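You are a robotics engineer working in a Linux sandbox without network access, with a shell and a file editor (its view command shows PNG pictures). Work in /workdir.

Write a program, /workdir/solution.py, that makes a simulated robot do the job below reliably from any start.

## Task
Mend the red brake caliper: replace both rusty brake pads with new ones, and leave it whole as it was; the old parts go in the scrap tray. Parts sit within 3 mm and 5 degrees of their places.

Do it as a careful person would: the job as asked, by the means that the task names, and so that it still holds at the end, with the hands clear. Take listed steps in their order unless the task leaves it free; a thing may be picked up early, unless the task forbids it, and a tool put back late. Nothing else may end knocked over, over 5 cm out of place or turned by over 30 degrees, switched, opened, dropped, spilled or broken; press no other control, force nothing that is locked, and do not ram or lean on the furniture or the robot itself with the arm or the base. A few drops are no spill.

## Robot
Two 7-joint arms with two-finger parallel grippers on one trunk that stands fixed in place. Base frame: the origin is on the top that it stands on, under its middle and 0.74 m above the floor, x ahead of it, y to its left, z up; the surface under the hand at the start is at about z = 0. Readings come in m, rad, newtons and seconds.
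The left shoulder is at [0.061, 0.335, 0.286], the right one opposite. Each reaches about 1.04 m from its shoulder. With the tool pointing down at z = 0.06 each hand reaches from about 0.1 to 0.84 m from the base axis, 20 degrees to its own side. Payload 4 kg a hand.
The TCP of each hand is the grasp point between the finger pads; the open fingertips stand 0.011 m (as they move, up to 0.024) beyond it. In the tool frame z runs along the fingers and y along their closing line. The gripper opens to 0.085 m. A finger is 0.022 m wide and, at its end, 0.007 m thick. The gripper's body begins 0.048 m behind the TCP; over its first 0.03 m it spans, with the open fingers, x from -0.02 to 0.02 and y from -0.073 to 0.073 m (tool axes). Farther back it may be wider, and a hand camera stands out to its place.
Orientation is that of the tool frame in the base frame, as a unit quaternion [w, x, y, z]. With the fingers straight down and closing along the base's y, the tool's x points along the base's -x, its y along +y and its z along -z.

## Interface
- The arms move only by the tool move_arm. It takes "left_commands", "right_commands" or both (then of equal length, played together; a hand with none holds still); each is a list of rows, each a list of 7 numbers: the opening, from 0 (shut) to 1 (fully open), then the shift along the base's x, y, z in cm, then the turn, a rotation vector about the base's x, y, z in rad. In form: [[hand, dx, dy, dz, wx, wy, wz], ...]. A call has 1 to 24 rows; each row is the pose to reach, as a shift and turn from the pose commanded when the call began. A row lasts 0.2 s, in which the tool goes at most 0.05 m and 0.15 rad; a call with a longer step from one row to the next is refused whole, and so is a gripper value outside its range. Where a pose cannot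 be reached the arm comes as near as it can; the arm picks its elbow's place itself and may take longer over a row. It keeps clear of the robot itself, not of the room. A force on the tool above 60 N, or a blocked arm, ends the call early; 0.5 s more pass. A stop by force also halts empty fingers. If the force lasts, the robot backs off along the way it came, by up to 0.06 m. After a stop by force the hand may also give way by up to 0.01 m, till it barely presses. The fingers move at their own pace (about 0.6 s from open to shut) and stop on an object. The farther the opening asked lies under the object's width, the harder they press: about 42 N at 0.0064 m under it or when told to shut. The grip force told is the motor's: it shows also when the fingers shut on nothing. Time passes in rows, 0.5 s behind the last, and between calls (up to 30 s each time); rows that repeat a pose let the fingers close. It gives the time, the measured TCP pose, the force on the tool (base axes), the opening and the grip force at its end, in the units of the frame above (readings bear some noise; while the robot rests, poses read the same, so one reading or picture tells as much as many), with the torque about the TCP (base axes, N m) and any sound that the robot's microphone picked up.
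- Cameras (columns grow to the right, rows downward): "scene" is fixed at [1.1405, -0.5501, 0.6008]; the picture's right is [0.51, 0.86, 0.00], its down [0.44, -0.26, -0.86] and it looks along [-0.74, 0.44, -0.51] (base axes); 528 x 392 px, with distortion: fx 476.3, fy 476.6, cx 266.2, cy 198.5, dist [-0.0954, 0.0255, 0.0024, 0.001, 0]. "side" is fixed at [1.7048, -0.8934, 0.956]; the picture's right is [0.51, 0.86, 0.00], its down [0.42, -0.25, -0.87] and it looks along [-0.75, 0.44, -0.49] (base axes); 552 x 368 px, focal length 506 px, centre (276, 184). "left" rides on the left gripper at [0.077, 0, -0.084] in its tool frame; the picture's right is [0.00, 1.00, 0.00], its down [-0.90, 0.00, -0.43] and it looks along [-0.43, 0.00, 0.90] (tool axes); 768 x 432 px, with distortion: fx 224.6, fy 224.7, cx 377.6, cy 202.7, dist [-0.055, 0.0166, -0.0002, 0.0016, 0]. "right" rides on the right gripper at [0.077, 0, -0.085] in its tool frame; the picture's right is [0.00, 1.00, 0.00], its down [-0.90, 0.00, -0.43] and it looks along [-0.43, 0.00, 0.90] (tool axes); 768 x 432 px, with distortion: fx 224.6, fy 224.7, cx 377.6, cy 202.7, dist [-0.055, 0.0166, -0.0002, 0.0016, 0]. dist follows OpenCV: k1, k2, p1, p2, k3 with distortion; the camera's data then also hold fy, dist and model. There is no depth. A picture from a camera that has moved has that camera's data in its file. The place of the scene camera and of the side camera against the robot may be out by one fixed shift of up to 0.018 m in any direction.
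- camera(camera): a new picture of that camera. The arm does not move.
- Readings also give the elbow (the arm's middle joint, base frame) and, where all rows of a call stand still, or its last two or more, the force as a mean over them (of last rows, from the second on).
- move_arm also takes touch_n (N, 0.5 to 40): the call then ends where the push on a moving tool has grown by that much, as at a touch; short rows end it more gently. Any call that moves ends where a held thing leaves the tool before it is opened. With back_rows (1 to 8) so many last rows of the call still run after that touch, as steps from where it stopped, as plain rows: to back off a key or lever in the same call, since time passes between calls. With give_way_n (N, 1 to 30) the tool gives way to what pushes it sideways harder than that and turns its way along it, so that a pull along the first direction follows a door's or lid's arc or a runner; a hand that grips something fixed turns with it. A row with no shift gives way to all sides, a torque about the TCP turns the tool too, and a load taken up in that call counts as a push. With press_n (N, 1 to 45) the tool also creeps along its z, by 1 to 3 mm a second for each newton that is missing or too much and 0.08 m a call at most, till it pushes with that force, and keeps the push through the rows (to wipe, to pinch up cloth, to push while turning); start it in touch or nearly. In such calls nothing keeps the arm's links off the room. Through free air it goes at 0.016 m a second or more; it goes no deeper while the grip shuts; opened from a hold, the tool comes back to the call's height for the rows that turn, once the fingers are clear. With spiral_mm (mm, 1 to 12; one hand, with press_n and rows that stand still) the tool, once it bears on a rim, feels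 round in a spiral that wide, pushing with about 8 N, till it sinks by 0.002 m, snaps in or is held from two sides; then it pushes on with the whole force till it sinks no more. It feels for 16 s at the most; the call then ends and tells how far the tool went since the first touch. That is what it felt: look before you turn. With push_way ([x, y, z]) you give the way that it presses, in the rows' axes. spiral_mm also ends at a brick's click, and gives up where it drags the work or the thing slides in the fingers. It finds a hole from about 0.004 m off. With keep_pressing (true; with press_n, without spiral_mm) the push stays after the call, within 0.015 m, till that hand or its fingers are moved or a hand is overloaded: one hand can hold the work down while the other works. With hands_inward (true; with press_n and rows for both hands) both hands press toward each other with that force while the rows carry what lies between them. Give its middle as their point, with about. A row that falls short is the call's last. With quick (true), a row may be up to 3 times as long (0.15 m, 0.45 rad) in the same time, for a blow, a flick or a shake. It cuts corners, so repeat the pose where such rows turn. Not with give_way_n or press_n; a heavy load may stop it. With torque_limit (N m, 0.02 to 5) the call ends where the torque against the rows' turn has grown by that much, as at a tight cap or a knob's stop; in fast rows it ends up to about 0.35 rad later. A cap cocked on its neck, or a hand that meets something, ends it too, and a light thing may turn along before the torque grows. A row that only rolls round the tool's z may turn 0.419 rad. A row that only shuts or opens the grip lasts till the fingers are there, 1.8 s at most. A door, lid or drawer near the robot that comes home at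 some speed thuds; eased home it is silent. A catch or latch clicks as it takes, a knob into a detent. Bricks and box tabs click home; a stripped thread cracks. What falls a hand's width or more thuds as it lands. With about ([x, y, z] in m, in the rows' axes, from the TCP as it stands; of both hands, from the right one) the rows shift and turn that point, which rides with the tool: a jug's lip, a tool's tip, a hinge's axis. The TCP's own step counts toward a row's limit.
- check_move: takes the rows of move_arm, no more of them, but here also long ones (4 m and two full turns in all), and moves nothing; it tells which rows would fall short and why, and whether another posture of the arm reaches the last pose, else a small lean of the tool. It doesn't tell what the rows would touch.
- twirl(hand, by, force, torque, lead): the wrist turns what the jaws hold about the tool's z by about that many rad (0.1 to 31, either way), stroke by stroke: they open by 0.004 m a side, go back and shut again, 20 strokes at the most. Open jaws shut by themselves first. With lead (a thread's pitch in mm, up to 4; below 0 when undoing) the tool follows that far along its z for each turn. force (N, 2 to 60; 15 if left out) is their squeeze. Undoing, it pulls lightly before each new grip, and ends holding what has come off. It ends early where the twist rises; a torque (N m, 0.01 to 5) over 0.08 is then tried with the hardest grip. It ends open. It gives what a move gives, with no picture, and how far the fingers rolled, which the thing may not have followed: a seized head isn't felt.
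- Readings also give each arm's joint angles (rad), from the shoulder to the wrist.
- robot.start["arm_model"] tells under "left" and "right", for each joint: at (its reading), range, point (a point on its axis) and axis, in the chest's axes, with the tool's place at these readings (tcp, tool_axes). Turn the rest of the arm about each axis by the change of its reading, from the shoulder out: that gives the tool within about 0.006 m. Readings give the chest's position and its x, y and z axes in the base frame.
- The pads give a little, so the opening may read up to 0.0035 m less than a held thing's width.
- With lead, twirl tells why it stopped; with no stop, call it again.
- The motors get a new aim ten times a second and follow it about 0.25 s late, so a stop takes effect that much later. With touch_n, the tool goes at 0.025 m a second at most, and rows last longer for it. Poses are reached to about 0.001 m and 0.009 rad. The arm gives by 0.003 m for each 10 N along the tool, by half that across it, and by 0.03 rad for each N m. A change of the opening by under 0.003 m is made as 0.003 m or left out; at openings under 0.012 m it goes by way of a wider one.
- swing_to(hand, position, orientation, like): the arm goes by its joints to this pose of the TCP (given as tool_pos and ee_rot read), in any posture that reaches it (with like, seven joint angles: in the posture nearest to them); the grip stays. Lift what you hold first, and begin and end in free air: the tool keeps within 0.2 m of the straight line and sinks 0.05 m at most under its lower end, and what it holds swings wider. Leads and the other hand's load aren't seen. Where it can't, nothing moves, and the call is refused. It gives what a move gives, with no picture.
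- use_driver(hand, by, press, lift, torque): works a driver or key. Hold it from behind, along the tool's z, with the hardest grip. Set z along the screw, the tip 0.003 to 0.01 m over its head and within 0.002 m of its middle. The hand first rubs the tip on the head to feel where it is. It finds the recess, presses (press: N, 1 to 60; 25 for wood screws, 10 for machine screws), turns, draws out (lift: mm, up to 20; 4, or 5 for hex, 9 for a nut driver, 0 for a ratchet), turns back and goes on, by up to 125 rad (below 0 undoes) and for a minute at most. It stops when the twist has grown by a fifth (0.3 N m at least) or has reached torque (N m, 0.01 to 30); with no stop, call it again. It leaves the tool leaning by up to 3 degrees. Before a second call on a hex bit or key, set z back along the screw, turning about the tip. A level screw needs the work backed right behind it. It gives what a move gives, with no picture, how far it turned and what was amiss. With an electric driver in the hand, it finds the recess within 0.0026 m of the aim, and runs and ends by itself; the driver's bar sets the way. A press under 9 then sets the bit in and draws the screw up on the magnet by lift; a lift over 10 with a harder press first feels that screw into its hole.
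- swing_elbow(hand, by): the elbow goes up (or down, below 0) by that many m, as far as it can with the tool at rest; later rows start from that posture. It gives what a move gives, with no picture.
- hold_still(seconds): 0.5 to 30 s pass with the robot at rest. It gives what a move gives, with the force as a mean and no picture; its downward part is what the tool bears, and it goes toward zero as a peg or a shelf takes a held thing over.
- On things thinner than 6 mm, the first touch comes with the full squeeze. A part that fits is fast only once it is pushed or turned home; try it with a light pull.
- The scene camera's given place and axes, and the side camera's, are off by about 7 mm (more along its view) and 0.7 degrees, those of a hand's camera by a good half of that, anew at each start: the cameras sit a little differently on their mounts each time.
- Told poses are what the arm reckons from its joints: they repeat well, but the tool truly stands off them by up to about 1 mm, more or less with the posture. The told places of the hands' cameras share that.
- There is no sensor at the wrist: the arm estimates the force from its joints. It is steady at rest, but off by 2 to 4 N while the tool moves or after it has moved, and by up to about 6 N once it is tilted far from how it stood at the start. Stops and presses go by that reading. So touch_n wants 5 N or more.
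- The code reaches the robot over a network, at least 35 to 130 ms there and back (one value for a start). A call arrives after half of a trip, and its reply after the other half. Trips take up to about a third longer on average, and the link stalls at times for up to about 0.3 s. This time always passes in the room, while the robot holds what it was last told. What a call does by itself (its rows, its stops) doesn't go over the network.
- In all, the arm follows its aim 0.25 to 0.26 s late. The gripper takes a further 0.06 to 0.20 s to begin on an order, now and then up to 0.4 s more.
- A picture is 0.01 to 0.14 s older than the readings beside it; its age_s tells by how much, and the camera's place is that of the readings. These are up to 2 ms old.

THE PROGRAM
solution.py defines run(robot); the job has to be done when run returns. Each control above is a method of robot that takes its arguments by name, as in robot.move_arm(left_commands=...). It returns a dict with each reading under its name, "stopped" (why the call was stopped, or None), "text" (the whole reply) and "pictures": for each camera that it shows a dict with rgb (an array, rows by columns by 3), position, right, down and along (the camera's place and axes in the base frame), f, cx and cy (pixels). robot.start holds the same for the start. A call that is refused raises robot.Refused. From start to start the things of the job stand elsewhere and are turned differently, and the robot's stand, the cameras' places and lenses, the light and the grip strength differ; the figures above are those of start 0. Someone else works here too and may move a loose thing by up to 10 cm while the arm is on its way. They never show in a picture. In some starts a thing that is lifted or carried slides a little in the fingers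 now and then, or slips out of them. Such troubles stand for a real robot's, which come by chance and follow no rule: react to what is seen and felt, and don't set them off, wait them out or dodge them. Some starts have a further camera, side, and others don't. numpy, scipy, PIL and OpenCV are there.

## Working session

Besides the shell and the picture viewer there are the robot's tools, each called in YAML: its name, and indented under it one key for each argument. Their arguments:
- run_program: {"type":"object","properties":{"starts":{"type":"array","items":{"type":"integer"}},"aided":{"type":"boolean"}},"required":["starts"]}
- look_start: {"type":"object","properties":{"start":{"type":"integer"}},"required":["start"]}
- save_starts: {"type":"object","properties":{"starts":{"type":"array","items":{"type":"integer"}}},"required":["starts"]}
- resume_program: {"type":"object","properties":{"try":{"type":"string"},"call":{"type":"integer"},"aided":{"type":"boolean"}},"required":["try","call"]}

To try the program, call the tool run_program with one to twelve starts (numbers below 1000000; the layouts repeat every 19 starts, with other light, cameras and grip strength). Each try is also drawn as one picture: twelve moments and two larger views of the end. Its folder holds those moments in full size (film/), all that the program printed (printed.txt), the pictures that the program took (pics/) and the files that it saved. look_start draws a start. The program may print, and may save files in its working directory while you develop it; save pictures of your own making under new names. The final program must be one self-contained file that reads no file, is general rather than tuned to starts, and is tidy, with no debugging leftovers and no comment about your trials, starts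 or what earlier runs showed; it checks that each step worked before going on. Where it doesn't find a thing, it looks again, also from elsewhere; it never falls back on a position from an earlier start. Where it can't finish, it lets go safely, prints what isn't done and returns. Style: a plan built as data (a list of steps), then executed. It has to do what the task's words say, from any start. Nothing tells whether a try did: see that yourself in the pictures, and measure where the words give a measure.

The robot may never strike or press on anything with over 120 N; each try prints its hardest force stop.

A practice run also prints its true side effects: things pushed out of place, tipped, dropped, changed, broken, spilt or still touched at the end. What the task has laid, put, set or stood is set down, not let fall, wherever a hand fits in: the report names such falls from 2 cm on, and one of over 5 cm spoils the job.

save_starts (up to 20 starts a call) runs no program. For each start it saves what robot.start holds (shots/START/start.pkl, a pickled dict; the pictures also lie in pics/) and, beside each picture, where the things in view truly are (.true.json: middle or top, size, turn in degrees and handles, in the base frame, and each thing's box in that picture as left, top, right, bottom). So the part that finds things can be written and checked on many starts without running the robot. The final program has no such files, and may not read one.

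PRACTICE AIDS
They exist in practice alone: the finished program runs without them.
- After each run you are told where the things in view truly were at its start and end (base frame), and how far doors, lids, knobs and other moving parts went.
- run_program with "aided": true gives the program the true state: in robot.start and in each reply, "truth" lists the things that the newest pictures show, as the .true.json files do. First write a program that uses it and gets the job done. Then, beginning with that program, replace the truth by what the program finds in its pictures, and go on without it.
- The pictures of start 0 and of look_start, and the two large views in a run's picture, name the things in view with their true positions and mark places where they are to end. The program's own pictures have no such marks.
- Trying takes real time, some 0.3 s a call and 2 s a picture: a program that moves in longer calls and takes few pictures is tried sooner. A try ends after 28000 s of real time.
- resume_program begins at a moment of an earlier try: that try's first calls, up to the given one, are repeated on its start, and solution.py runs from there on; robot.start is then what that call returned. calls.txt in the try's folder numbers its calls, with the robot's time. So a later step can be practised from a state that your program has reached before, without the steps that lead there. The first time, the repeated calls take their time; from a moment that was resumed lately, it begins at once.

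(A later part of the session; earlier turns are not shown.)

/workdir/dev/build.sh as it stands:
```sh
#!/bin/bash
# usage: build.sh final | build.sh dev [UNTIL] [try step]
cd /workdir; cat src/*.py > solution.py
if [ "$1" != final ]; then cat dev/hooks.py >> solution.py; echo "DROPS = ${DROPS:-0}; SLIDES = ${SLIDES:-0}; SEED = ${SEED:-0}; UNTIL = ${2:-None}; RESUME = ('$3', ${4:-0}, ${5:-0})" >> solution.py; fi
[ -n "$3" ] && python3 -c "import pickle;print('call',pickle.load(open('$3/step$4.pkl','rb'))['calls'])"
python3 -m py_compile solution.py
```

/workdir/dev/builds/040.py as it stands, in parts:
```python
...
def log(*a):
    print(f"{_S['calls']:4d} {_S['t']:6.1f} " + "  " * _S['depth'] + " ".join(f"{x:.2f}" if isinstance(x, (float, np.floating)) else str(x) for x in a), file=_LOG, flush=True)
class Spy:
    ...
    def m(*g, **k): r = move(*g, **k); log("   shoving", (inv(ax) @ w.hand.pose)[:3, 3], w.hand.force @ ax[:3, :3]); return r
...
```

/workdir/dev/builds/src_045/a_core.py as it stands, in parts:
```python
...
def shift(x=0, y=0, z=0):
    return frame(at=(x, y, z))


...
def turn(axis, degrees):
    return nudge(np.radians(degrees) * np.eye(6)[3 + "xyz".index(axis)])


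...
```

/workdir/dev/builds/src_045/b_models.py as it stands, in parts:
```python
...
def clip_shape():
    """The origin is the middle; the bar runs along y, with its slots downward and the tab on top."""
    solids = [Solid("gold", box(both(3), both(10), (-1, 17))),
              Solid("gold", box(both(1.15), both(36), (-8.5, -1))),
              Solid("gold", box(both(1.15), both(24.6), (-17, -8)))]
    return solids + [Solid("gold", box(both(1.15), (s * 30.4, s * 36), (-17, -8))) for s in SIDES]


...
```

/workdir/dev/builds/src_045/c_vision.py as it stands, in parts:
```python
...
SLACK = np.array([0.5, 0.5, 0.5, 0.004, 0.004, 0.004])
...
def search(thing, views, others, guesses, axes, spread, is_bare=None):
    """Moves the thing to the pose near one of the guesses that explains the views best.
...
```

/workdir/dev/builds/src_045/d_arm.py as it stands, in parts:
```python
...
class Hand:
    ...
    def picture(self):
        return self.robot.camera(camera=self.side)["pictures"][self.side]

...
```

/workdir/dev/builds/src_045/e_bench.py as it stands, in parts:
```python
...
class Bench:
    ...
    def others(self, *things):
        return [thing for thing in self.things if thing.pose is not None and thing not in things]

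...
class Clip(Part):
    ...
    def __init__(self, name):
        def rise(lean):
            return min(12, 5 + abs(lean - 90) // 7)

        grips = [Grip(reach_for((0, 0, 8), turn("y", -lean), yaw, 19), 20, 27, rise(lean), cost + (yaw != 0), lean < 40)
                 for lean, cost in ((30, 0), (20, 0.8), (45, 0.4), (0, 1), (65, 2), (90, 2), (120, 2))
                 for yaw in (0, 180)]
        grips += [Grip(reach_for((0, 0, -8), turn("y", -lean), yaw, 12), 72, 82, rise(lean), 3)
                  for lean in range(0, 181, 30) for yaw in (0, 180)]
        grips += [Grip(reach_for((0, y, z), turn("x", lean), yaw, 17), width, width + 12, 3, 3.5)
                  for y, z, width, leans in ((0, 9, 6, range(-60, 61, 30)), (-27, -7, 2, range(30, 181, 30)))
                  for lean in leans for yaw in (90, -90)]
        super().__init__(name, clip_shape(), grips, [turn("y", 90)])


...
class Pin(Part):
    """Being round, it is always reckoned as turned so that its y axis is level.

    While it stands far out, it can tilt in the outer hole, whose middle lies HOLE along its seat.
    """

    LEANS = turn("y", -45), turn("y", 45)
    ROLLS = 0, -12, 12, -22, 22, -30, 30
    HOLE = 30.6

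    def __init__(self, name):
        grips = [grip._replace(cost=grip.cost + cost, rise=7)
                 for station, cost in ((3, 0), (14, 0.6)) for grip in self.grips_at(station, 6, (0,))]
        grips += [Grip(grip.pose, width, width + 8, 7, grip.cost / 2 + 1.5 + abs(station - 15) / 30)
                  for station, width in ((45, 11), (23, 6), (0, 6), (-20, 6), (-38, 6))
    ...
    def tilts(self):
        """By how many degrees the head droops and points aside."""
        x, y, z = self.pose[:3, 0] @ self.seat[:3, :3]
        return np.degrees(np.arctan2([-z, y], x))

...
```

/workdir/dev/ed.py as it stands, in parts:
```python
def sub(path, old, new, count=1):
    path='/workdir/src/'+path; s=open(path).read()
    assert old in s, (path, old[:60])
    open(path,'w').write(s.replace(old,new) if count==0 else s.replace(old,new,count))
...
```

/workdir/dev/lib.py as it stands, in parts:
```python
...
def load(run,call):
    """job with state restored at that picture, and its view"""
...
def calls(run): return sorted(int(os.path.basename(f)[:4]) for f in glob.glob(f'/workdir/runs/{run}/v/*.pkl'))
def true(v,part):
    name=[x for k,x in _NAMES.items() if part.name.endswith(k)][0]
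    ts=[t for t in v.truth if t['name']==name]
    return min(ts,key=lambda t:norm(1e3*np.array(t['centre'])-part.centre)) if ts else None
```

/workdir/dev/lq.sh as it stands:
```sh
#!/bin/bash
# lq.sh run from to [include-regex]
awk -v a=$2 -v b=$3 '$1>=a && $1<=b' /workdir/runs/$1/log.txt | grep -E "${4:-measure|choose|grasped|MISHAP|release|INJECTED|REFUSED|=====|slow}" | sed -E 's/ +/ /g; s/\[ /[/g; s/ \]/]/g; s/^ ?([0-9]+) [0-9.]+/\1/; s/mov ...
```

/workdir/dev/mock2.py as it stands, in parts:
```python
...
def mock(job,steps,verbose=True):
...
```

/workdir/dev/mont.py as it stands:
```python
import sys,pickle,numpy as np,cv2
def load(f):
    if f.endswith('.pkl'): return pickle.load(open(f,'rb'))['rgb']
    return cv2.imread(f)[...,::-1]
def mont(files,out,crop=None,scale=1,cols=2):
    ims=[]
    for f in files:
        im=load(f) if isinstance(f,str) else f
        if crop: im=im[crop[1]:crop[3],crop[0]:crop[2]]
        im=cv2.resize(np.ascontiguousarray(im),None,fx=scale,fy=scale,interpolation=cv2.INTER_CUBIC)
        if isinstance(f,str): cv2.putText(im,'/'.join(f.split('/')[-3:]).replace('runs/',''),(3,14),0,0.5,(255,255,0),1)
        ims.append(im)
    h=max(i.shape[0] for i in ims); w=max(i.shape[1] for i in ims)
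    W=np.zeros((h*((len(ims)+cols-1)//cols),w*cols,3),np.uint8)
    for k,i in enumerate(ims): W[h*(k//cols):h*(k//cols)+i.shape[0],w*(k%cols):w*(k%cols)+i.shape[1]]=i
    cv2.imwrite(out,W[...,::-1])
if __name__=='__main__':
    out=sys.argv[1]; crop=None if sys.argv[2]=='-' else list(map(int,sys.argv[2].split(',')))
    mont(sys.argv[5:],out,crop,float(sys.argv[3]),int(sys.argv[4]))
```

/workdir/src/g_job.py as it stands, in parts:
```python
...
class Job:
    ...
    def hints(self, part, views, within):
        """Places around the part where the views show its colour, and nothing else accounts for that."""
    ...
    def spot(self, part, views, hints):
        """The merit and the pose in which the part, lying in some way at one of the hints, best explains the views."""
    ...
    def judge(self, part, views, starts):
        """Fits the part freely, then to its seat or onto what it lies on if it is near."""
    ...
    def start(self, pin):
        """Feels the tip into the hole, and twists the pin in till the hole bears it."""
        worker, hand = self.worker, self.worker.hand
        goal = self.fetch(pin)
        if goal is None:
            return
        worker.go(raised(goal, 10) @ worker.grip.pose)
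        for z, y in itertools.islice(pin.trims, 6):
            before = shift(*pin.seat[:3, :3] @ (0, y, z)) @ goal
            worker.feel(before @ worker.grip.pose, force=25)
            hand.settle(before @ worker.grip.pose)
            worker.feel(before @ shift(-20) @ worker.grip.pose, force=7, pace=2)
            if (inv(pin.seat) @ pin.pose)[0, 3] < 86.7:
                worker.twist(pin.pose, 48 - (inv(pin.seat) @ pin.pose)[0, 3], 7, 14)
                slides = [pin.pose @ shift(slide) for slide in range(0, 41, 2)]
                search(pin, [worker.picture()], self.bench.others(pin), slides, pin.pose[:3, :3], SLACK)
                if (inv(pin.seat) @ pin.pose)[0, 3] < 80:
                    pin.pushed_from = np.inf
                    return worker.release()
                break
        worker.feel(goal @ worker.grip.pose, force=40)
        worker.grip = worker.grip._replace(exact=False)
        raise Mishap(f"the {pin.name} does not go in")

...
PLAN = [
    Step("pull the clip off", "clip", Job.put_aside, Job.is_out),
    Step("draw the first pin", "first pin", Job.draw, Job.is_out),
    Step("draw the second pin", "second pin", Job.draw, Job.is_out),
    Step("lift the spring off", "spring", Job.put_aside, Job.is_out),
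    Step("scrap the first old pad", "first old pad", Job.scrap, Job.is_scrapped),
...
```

View /tmp/m.png

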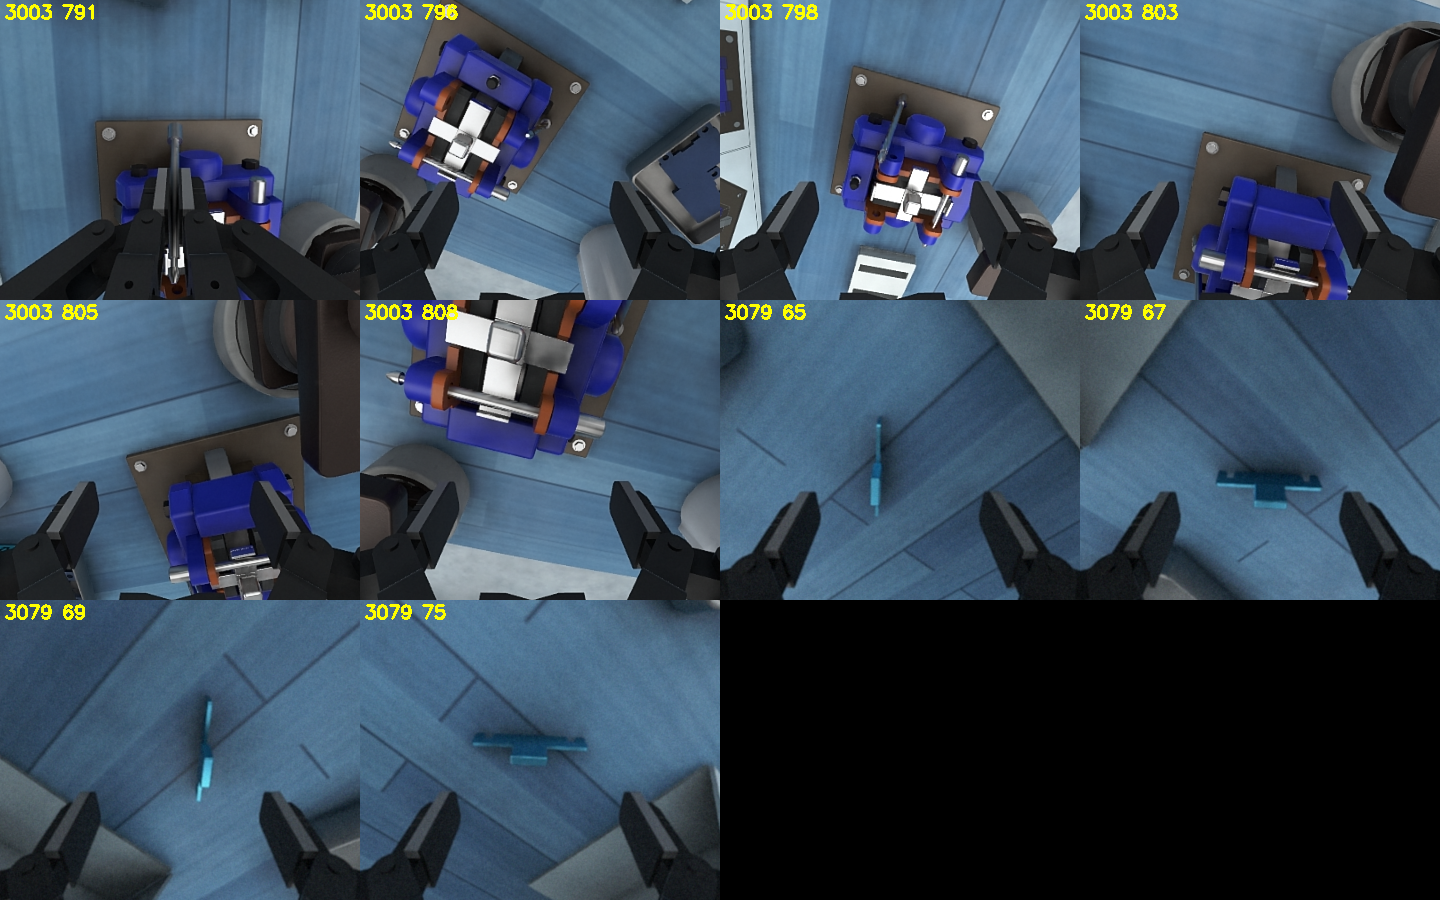

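```bash
cd /workdir && sed -n '/^def search/,/^def /p' src/c_vision.py; python3 - <<'EOF'
import glob,re,pickle,os
R=[]
for d in sorted(glob.glob('runs/0[345]*')):
    if not os.path.exists(d+'/log.txt'): continue
    L=open(d+'/log.txt').read().split('\n')
    for i,l in enumerate(L[1:],1):
        if 'search' in l and 'pin' in l and ' twist ' in L[i-1]:
            c=int(l.split()[0]); m=re.search(r'pin (-?[\d.]+) (-?[\d.]+)',l); t=re.search(r'tilt (\d+)',l); e=re.search(r'err \[([^\]]*)\]',l)
            if t and os.path.exists(f'{d}/v/{c:04d}.pkl'): R.append((d[5:],c,'first pin' if 'first' in l else 'second pin',float(m[1]),float(m[2]),int(t[1]),e[1]))
pickle.dump(R,open('/tmp/starts.pkl','wb')); print(len(R))
for r in sorted(R,key=lambda r:r[3])[:14]: print(r)
print()
for r in sorted(R,key=lambda r:-abs(r[5]-90))[:8]: print(r)
EOF
```

```text
def search(thing, views, others, guesses, axes, spread, is_bare=None):
    """Moves the thing to the pose near one of the guesses that explains the views best.

    It may shift along and turn about the axes by about spread. Gives the gain for each pixel that the
    thing covers, and the share of those that have the right colour.
    """
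    guesses, random = np.array(guesses), np.random.default_rng(0)
    places = apply(guesses, thing.middle[None])[:, 0]
    evidence = [Evidence(view, thing, others, places, 3 * max(spread[:3]), is_bare) for view in views]

    def weigh(poses):
        batches = np.array_split(poses, len(poses) // 1000 + 1)
        return np.vstack([sum((e.weigh(batch) for e in evidence), np.zeros((len(batch), 3))) for batch in batches])

    best = guesses[np.argsort(-weigh(guesses)[:, 0])[:24]]
    for round_ in range(12 if np.any(spread) else 0):
        tries = max(30, 160 // len(best))
        steps = random.normal(size=(len(best), tries, 2, 3)) * np.reshape(spread, (2, 3)) * 0.78 ** round_ @ axes.T
        steps[:, 0] = 0
        turns = Rotation.from_rotvec(steps[:, :, 1].reshape(-1, 3)).as_matrix().reshape(len(best), tries, 3, 3)
        poses = np.repeat(best[:, None], tries, 1)
        poses[..., :3, :3] = turns @ poses[..., :3, :3]
        poses[..., :3, 3] += steps[:, :, 0] + (best[:, None, :3, :3] - poses[..., :3, :3]) @ thing.middle
        gains = weigh(poses.reshape(-1, 4, 4))[:, 0].reshape(len(best), tries)
        order = np.argsort(-gains.max(1))[:max(2, int(len(best) * 0.75))]
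        best = poses[order, gains.argmax(1)[order]]
    thing.pose = best[0]
    gain, match, area = weigh(best[:1])[0]
    return gain / (area + 30), match / (area + 30)
136
('050_start3003', 791, 'second pin', 0.13, 0.52, 140, '0.5 2.  2.1')
('030_start170', 522, 'second pin', 0.25, 0.66, 90, '-8.6  0.6  1. ')
('040_start215', 636, 'first pin', 0.25, 0.75, 89, ' 8.9  1.1 -3.4')
('040_start206', 760, 'first pin', 0.27, 0.75, 88, '3.  0.5 0.6')
('039_start202', 680, 'second pin', 0.28, 0.68, 91, '-1.6  0.   0.1')
('030_start177', 815, 'second pin', 0.29, 0.78, 90, ' 2.  -0.6 -2. ')
('039_start210', 818, 'second pin', 0.29, 0.8, 91, '-1.1  4.1 -0.1')
('044_start312', 687, 'second pin', 0.29, 0.72, 93, ' 0.2 -0.3  1.6')
('037_start189', 825, 'second pin', 0.31, 0.7, 90, '-6.8 -0.6 -1.3')
('042_start1000', 644, 'second pin', 0.31, 0.71, 90, '-3.7  0.4 -1.9')
('044_start308', 934, 'first pin', 0.31, 0.88, 89, '19.3 -0.1 -0.3')
('044_start308', 1038, 'first pin', 0.31, 0.87, 89, '20.3  0.2  1.4')
('044_start308', 1089, 'first pin', 0.31, 0.86, 90, '21.6  0.5 -0.9')
('030_start170', 456, 'first pin', 0.32, 0.72, 90, '-7.1  1.3 -0.4')

('050_start3003', 791, 'second pin', 0.13, 0.52, 140, '0.5 2.  2.1')
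('040_start229', 768, 'first pin', 0.4, 0.78, 102, '1.9 5.2 8.5')
('042_start1005', 550, 'first pin', 0.53, 0.92, 85, '-1.  -0.5 -3.1')
('048_start2034', 770, 'second pin', 0.38, 0.81, 94, '-0.1  1.   4.6')
('050_start2029', 576, 'first pin', 0.47, 0.85, 94, '0.  2.6 0.7')
('030_start172', 956, 'second pin', 0.35, 0.83, 87, '-0.3  0.7 -3. ')
('039_start204', 630, 'second pin', 0.42, 0.83, 93, '1.2 0.5 1.1')
('039_start214', 660, 'second pin', 0.4, 0.83, 93, ' 2.3  0.7 -0.2')
```

```bash
cd /workdir && cat > dev/e55.py <<'EOF'
exec(open('/workdir/dev/lib.py').read())
R=pickle.load(open('/tmp/starts.pkl','rb'))[int(sys.argv[1])::2]; out=[]
for run,c,name,*r in R:
    job,v=load(run,c); pin=job.parts[name]; P=pin.pose; o=job.bench.others(pin)
    g0=search(pin,[v],o,[P@shift(s) for s in range(0,41,2)],P[:3,:3],SLACK)
    g1=search(pin,[v],o,[P@turn('y',a)@shift(s) for s in range(0,41,2) for a in (0,-30,30,-50,50,-70,70)],P[:3,:3],SLACK)
    if norm(pin.tilts())>12 or r[2]>120: print(run,c,r[2],np.round(g0,2),np.round(g1,2),pin.tilts(),flush=True)
print(len(R))
EOF
(timeout 550 python3 dev/e55.py 0 > /tmp/a.txt 2>&1 & timeout 550 python3 dev/e55.py 1 > /tmp/b.txt 2>&1; wait); cat /tmp/a.txt /tmp/b.txt
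```

```text
030_start170 456 90 [0.32 0.72] [0.43 0.81] [-29.57   0.23]
030_start172 871 90 [0.42 0.82] [0.49 0.88] [-29.83   6.72]
030_start177 581 90 [0.41 0.78] [0.49 0.87] [-50.24  -0.95]
030_start182 794 89 [0.49 0.88] [0.5  0.89] [-28.8    0.55]
030_start183 621 90 [0.32 0.71] [0.46 0.84] [-48.88  -0.26]
039_start202 680 91 [0.28 0.68] [0.46 0.84] [-49.62   1.1 ]
039_start218 654 90 [0.33 0.72] [0.5  0.88] [-49.82   0.1 ]
040_start206 760 88 [0.27 0.75] [0.35 0.84] [-49.73   0.7 ]
040_start215 741 89 [0.4  0.78] [0.46 0.84] [-50.32  -0.87]
040_start229 768 102 [0.4  0.78] [0.28 0.67] [-29.02   5.98]
042_start1000 553 89 [0.35 0.74] [0.49 0.9 ] [-50.01   0.06]
042_start1003 549 92 [0.49 0.86] [0.51 0.89] [-49.03  15.12]
042_start1004 597 90 [0.33 0.89] [0.35 0.89] [-29.72   0.38]
042_start1005 550 85 [0.53 0.92] [0.56 0.95] [-29.13  -0.12]
042_start1008 532 90 [0.41 0.8 ] [0.32 0.71] [-28.74   6.18]
044_start305 604 87 [0.44 0.82] [0.44 0.82] [-49.32  14.16]
044_start310 740 88 [0.39 0.77] [0.45 0.83] [-29.63  -0.31]
044_start312 687 93 [0.29 0.72] [0.42 0.81] [-29.82   0.41]
050_start3003 678 93 [0.45 0.83] [0.44 0.82] [-29.49   7.14]
050_start3017 492 89 [0.37 0.75] [0.37 0.76] [-29.19   6.47]
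050_start3022 559 93 [0.52 0.89] [0.53 0.91] [-49.25  13.56]
050_start3041 678 92 [0.38 0.81] [0.43 0.82] [-28.28   6.81]
050_start3055 607 88 [0.52 0.91] [0.55 0.94] [-27.88  12.36]
050_start3074 534 88 [0.51 0.9 ] [0.5  0.89] [-25.52  16.34]
68
030_start170 522 90 [0.25 0.66] [0.44 0.82] [-48.85  -0.59]
030_start172 956 87 [0.35 0.83] [0.33 0.89] [-28.57   6.68]
030_start177 658 89 [0.37 0.75] [0.47 0.84] [-49.79  -1.13]
030_start183 512 90 [0.32 0.71] [0.43 0.81] [-29.86   0.15]
030_start187 527 89 [0.37 0.78] [0.41 0.81] [-49.27   0.9 ]
039_start218 734 90 [0.33 0.73] [0.48 0.86] [-50.03  -0.34]
040_start215 636 89 [0.25 0.75] [0.45 0.83] [-49.48   0.14]
040_start224 648 89 [0.41 0.81] [0.55 0.94] [-28.04  11.96]
042_start1000 644 90 [0.31 0.71] [0.42 0.81] [-30.18  -0.38]
042_start1003 631 89 [0.42 0.81] [0.51 0.9 ] [-27.61  11.94]
042_start1006 593 90 [0.33 0.72] [0.48 0.86] [-49.29  -0.12]
042_start1008 614 89 [0.32 0.81] [0.28 0.86] [-29.04   6.79]
044_start305 768 88 [0.36 0.85] [0.29 0.86] [-28.92   7.42]
044_start310 898 92 [0.38 0.77] [0.36 0.75] [-29.25   0.71]
044_start312 568 90 [0.34 0.77] [0.47 0.85] [-30.26   0.96]
048_start2034 770 94 [0.38 0.81] [0.46 0.85] [-29.9    6.66]
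050_start2029 703 89 [0.49 0.88] [0.54 0.93] [-26.95  12.37]
050_start3003 791 140 [0.13 0.52] [0.36 0.76] [-30.86   7.01]
050_start3022 694 92 [0.32 0.83] [0.32 0.88] [-29.31   7.09]
050_start3041 496 93 [0.37 0.85] [0.4  0.79] [-28.67   6.45]
050_start3055 530 91 [0.43 0.83] [0.41 0.8 ] [-29.57   6.42]
050_start3060 677 92 [0.4  0.83] [0.39 0.79] [-29.04   6.83]
68
```

```bash
cd /workdir && python3 - <<'EOF'
exec(open('/workdir/dev/ed.py').read())
sub('g_job.py','''                search(pin, [worker.picture()], self.bench.others(pin), slides, pin.pose[:3, :3], SLACK)
                if (inv(pin.seat) @ pin.pose)[0, 3] < 80:
''','''                _, match = search(pin, [worker.picture()], self.bench.others(pin), slides, pin.pose[:3, :3], SLACK)
                if match > 0.6 and (inv(pin.seat) @ pin.pose)[0, 3] < 80:
''')
sub('e_bench.py','''clip_shape(), grips, [turn("y", 90)])''','''clip_shape(), grips, [turn("y", 90), np.eye(4), turn("y", 180)])''')
sub('e_bench.py','''LEANS = turn("y", -45), turn("y", 45)''','''LEANS = turn("y", -45), turn("y", 45), turn("y", 72)''')
EOF
(timeout 550 python3 dev/mock2.py 050_start3079:clip:0,11:65,67,69,75 > /tmp/a.txt 2>&1 & timeout 550 python3 dev/mock2.py "050_start3003:second pin:10:796,798" > /tmp/b.txt 2>&1; wait); cat /tmp/a.txt /tmp/b.txt | cut -c1-200
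```

```text
## 050_start3079:clip:0,11:65,67,69,75 True [ 413.  -295.4   17.1] err [ 0.  -0.4  0.1] ypr [41.7  0.   0. ]
pull the clip off
snap the clip on
   grip [ 0.  0. 27.] w 20 c 1.0 z [-0. -0. -1.] goal [164.8 -29.  106. ] z [-0. -0. -1.] strain 0.1 0.1s
cpu 1 360 clip 360.0 -163.0
## 050_start3003:second pin:10:796,798 True [  80.2 -104.4    3.8] err [-57.8 -32.4 -92.2] ypr [90.5  0.1  3.8]
push the second pin home
   none 0s
   none 2s
   MISHAP there is no way to move the second pin
   none 0s
   none 1s
   MISHAP there is no way to move the second pin
   none 0s
   none 1s
   MISHAP there is no way to move the second pin
   none 0s
   none 1s
   MISHAP there is no way to move the second pin
GIVE UP push the second pin home mock
cpu 21
```

```bash
cd /workdir && cat > dev/e56.py <<'EOF'
import sys; sys.argv=sys.argv[:1]
exec(open('/workdir/dev/mock2.py').read())
run='050_start3003'; C=[c for c in calls(run) if c>790]; print(C)
for cs in ([796,798],C[7:10],C[10:14]):
    vs=[load(run,x)[1] for x in cs]; job=load(run,796)[0]; p=job.parts['second pin']; job.worker.held=None; b=p.pose
    t=true(vs[0],p); print(cs,t)
    s=job.judge(p,vs,[shift(195,-123,59)@turn('z',-90+a)@turn('y',72) for a in (-20,0,20)]); print(s.merit,p.centre,p.tilts())
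    T=p.pose; p.pose=b; h=job.hints(p,vs,70); print(len(h),np.sort(norm(h[:,:2]-(195,-130),axis=1))[:4]); s=job.spot(p,vs,h); p.pose=s.pose; print('spot',s.merit,p.centre,p.tilts())
p.pose=shift(195,-123,59)@turn('z',-90)@turn('y',72); mock(job,[PLAN[10]])
EOF
python3 dev/e56.py 2>&1 | cut -c1-400
```

```text
[791, 796, 798, 803, 805, 808, 811, 814, 816, 820, 822, 824, 826, 829, 832, 835, 849, 852, 855, 857, 860, 863, 878, 882, 884, 886, 888, 890, 892, 896, 899, 902, 904, 906, 908, 913, 915, 917, 919, 923, 925, 927, 929, 933, 935, 937, 939, 943, 945, 947, 949, 953, 955, 957, 959, 963, 965, 967, 969, 973, 975, 977, 979, 983, 985, 987, 989, 993, 995, 997, 999, 1003, 1005, 1007, 1009, 1013, 1015, 1017, 10
[796, 798] {'name': 'pad pin', 'centre': [0.195, -0.123, 0.059], 'size': [0.011, 0.011, 0.104], 'yaw': 57.0, 'tilt': 162, 'foot_top_z': [0.007, 0.11]}
0.685810652045798 [ 195.3 -123.4   59.5] [ 73.5 -25.8]
8 [ 6.3 11.1 13.3 16.9]
spot 1.373142257464168 [  80.2 -104.4    3.8] [ 179.9 -179.7]
[814, 816, 820] {'name': 'pad pin', 'centre': [0.195, -0.123, 0.059], 'size': [0.011, 0.011, 0.104], 'yaw': 57.0, 'tilt': 162, 'foot_top_z': [0.007, 0.11]}
1.062832631386299 [ 196.  -122.6   59. ] [ 73.4 -21.5]
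11 [ 4.3  5.9  8.1 22.3]
spot 0.90421379123258 [  83.1 -102.    10.2] [-178.3  179.8]
[822, 824, 826, 829] {'name': 'pad pin', 'centre': [0.195, -0.123, 0.059], 'size': [0.011, 0.011, 0.104], 'yaw': 57.0, 'tilt': 162, 'foot_top_z': [0.007, 0.11]}
0.0 [ 195.1 -122.8   59.2] [ 73.  -20.3]
2 [109.2 113.7]
spot -1.2113918666336478 [ 81.7 -93.5   3.8] [13.2 -0.8]
push the second pin home
   none 0s
   MISHAP there is no way to move the second pin
   none 0s
   none 0s
   none 0s
   grip [32.8 12.1 14.3] w 11 c 5.8 z [-0.7  0.5 -0.5] goal [ 239.9 -200.    38.4] z [-0.7  0.7 -0.3] strain 0.0 1.2s
   grip [-1.2 -0.  23.4] w 6 c 1.4 z [-0.3  0.  -1. ] goal [ 192.5 -168.7   96. ] z [-0.2 -0.3 -0.9] strain 0.0 0.0s
   grip [68.   3.8 14.7] w 0 c 1.1 z [-0.4 -0.  -0.9] goal [ 192.3 -117.7   96. ] z [-0.4 -0.  -0.9] strain 0.0 0.0s
cpu 19 281 second_pin 231.0 -186.0
```

```bash
cd /workdir && python3 - <<'EOF'
exec(open('/workdir/dev/ed.py').read())
sub('e_bench.py','''LEANS = turn("y", -45), turn("y", 45), turn("y", 72)''','''LEANS = turn("y", -45), turn("y", 45)''')
EOF
dev/build.sh dev None runs/050_start3003 10
```

```text
call 750
```

resume_program:
  try: "050_start3003"
  call: 750
  aided: true

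```text
start 3003: the program ran to its end; ended at 3381 s after 658 calls; force stops 0; side effects: none; picture: runs/051_start3003/film.png
truly, at the start (base frame, m): new brake pad middle [0.145, 0.202, 0.036], turned -90.0 degrees; new brake pad middle [0.145, 0.138, 0.036], turned -90.0 degrees; cross spring middle [0.165, -0.07, 0.095], turned -90.0 degrees; pad pin middle [0.138, -0.072, 0.096], turned 178.0 degrees; pad pin middle [0.192, -0.072, 0.096], turned 178.0 degrees; pin clip middle [0.165, -0.029, 0.106], turned -90.0 degrees; rusty brake pad middle [0.165, -0.048, 0.072], turned -90.0 degrees; rusty brake pad middle [0.165, -0.092, 0.072], turned 90.0 degrees; scrap top [0.224, -0.352, 0.004], turned -105.0 degrees; leaflet middle [0.43, 0.022, 0.133], turned -89.0 degrees; scrap tray middle [0.224, -0.352, 0.015], turned -105.0 degrees
truly, at the end (base frame, m): new brake pad middle [0.165, -0.051, 0.072], turned -90.0 degrees; new brake pad middle [0.165, -0.088, 0.072], turned 90.0 degrees; cross spring middle [0.165, -0.07, 0.095], turned -90.0 degrees; pad pin middle [0.138, -0.072, 0.096], turned 0.0 degrees; pad pin middle [0.192, -0.072, 0.096], turned 0.0 degrees; pin clip middle [0.165, -0.043, 0.102], turned -98.0 degrees; rusty brake pad middle [0.244, -0.317, 0.008], turned -107.0 degrees; rusty brake pad middle [0.21, -0.381, 0.008], turned 165.0 degrees; scrap top [0.224, -0.352, 0.004], turned -105.0 degrees; leaflet middle [0.444, 0.024, 0.133], turned -86.0 degrees
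Stopped, because there is no way to move the clip. Not done: snap the clip on.
```

```bash
cd /workdir; W=160 dev/lq.sh 051_start3003 750 1130 "measure|choose|grasped|MISHAP|release|=====|felt|twist|left the|heard|shove " | head -70
```

```text
750 ===== push the pin home cpu 1.49 pics 0
755 measure pin True [220 61 4.4] ypr [150 -1.7 0.] err [-0.1 0.1 0.4] ty -123 tilt 88
755 choose grip [-1.2 0. 23] [2.6 -0. -9.7] w 6 cost 1.00 goal [192 -168 96] tool z [-2. -2.6 -9.4]
767 grasped pin [222 60 26] w 5.90
778 felt pin [88 0.1 -0.4] 7
783 felt pin [87 -0.7 0.1] 7
797 twist -29 -> 29 [-1. -0.9 0.1]
799 MISHAP in start the pin does not go in
801 choose grip [-1.6 0. 21] [2.6 -0. -9.7] w 6 cost 0 goal [240 120 4.4] tool z [0. 2.8 -9.6]
807 release pin [240 120 4.5] ypr [90 -1.4 0.1] [-2.1 -0.2 1.]
818 measure pin True [240 121 4.3] ypr [90 -1.7 0.] err [0.2 -0.1 0.3] ty 179 tilt 88
818 choose grip [-1.2 0. 23] [2.6 0. -9.7] w 6 cost 1.28 goal [192 -168 96] tool z [-2. -2.6 -9.4]
829 grasped pin [240 120 26] w 5.90
836 felt pin [85 -1.3 -0.1] 7
842 ! [198 -141 116] [-2.6 0.1 -0.7] stopped in row 1 (right hand): the held thing left the tool; the commanded pose is now the measured one
842 MISHAP in twist the pin slipped out of the fingers
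853 measure pin True [183 -151 79] ypr [-99 18 -0.] seat [79 -8.7 -16] err [-0.2 -0. -1.4] ty 0.0 tilt 108
      5 853 choose: none
853 choose grip [19 6.2 15] [2.6 -3.6 -9.] w 6 cost 2.54 goal [192 -154 96] tool z [-3.6 -2.6 -9.]
862 grasped pin [185 -175 87] w 5.50
886 twist -30 -> 28 [-2.5 -2. 3.4]
886 release pin [193 -124 97] ypr [-89 0.6 -0.1] seat [53 0.6 1.5] [-2.5 -2. 3.4]
902 measure pin True [192 -127 97] ypr [-88 -2.8 -0.] seat [56 0.4 1.3] err [-0.2 -0.7 0.1] ty 0.0 tilt 88
902 choose grip [68 3.8 14] [-0. -3.7 -9.3] w 0 cost 1.16 goal [192 -127 96] tool z [-3.7 -0. -9.3]
918 shove 61 [67 3.2 15] [-1.7 0.1 -1.1]
929 measure pin True [192 -71 95] ypr [-89 0. 0.] seat [-0. 0. 0.] err [0.1 -0.4 -0.1] ty 0.0 tilt 89
929 ===== snap the clip on cpu 16 pics 21
935 measure clip True [440 -580 3.] ypr [105 90 0.] err [-0.5 0.4 0.] ty 105 tilt 90
935 choose grip [-20 0. 24] [5. -0. -8.7] w 20 cost 0.05 goal [164 -28 106] tool z [0. -5. -8.7]
949 grasped clip [433 -557 21] w 20
959 felt clip [-0.7 -0.8 15] 8
969 felt clip [-0.7 0.4 14] 8
978 felt clip [0. 1.3 15] 8
983 felt clip [-0.9 -1.1 15] 8
989 felt clip [-0.9 0.6 13] 8
997 felt clip [0.7 -0.4 14] 8
1009 felt clip [-0.9 1.7 2.8] 8
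1019 felt clip [-0.1 -3.3 6.5] 8
1020 ! [161 -9.7 116] [-3.1 2. -1.1] stopped in row 11 (right hand): the held thing left the tool; the commanded pose is now the measured one
1020 MISHAP in fit the clip slipped out of the fingers
1031 measure clip True [164 -42 101] ypr [-98 37 -58] seat [14 -0.2 -4.5] err [-0.8 0.2 -0.5] ty -98 tilt 65
1031 slow measure 15
1031 choose: none
1031 MISHAP in drag there is no way to move the clip
1042 measure clip True [164 -42 101] ypr [-97 37 -57] seat [14 -0.3 -4.7] err [-0.8 0.2 -0.7] ty -98 tilt 65
1042 choose: none
1042 MISHAP in drag there is no way to move the clip
1053 measure clip True [164 -42 101] ypr [-97 36 -57] seat [13 -0.3 -5.] err [-0.8 0.6 -1.] ty -98 tilt 65
1053 choose: none
1053 MISHAP in drag there is no way to move the clip
1064 measure clip True [164 -42 101] ypr [-98 37 -58] seat [13 -0.3 -4.9] err [-0.8 0.4 -0.9] ty -98 tilt 65
1064 choose: none
1064 MISHAP in drag there is no way to move the clip
1075 measure clip True [164 -42 101] ypr [-97 36 -57] seat [13 -0.3 -4.4] err [-0.9 0.5 -0.4] ty -98 tilt 65
1075 choose: none
1075 MISHAP in drag there is no way to move the clip
1086 measure clip True [164 -42 101] ypr [-96 36 -57] seat [13 -0.3 -4.6] err [-0.8 0.4 -0.6] ty -98 tilt 65
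1086 choose: none
1086 MISHAP in drag there is no way to move the clip
1097 measure clip True [164 -42 101] ypr [-97 37 -57] seat [13 -0.4 -4.8] err [-0.9 0.3 -0.8] ty -98 tilt 65
1097 choose: none
1097 MISHAP in drag there is no way to move the clip
1108 measure clip True [164 -42 101] ypr [-97 36 -57] seat [13 -0. -4.7] err [-0.6 0.5 -0.7] ty -98 tilt 65
1108 choose: none
1108 MISHAP in drag there is no way to move the clip
1119 measure clip True [164 -42 101] ypr [-97 37 -57] seat [13 -0.3 -4.4] err [-0.8 0.4 -0.4] ty -98 tilt 65
1119 choose: none
1119 MISHAP in drag there is no way to move the clip
1130 measure clip True [164 -42 101] ypr [-97 37 -57] seat [13 -0.4 -4.4] err [-0.9 0.3 -0.4] ty -98 tilt 65
1130 choose: none
```

```bash
cd /workdir && ls runs | tail -5 && wc -l src/*.py && cat dev/build.sh
```

```text
050_start3055
050_start3060
050_start3074
050_start3079
051_start3003
   82 src/a_core.py
  183 src/b_models.py
  269 src/c_vision.py
  141 src/d_arm.py
  368 src/e_bench.py
  269 src/f_worker.py
  551 src/g_job.py
 1863 total
#!/bin/bash
# usage: build.sh final | build.sh dev [UNTIL] [try step]
cd /workdir; cat src/*.py > solution.py
if [ "$1" != final ]; then cat dev/hooks.py >> solution.py; echo "DROPS = ${DROPS:-0}; SLIDES = ${SLIDES:-0}; SEED = ${SEED:-0}; UNTIL = ${2:-None}; RESUME = ('$3', ${4:-0}, ${5:-0})" >> solution.py; fi
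[ -n "$3" ] && python3 -c "import pickle;print('call',pickle.load(open('$3/step$4.pkl','rb'))['calls'])"
python3 -m py_compile solution.py
```

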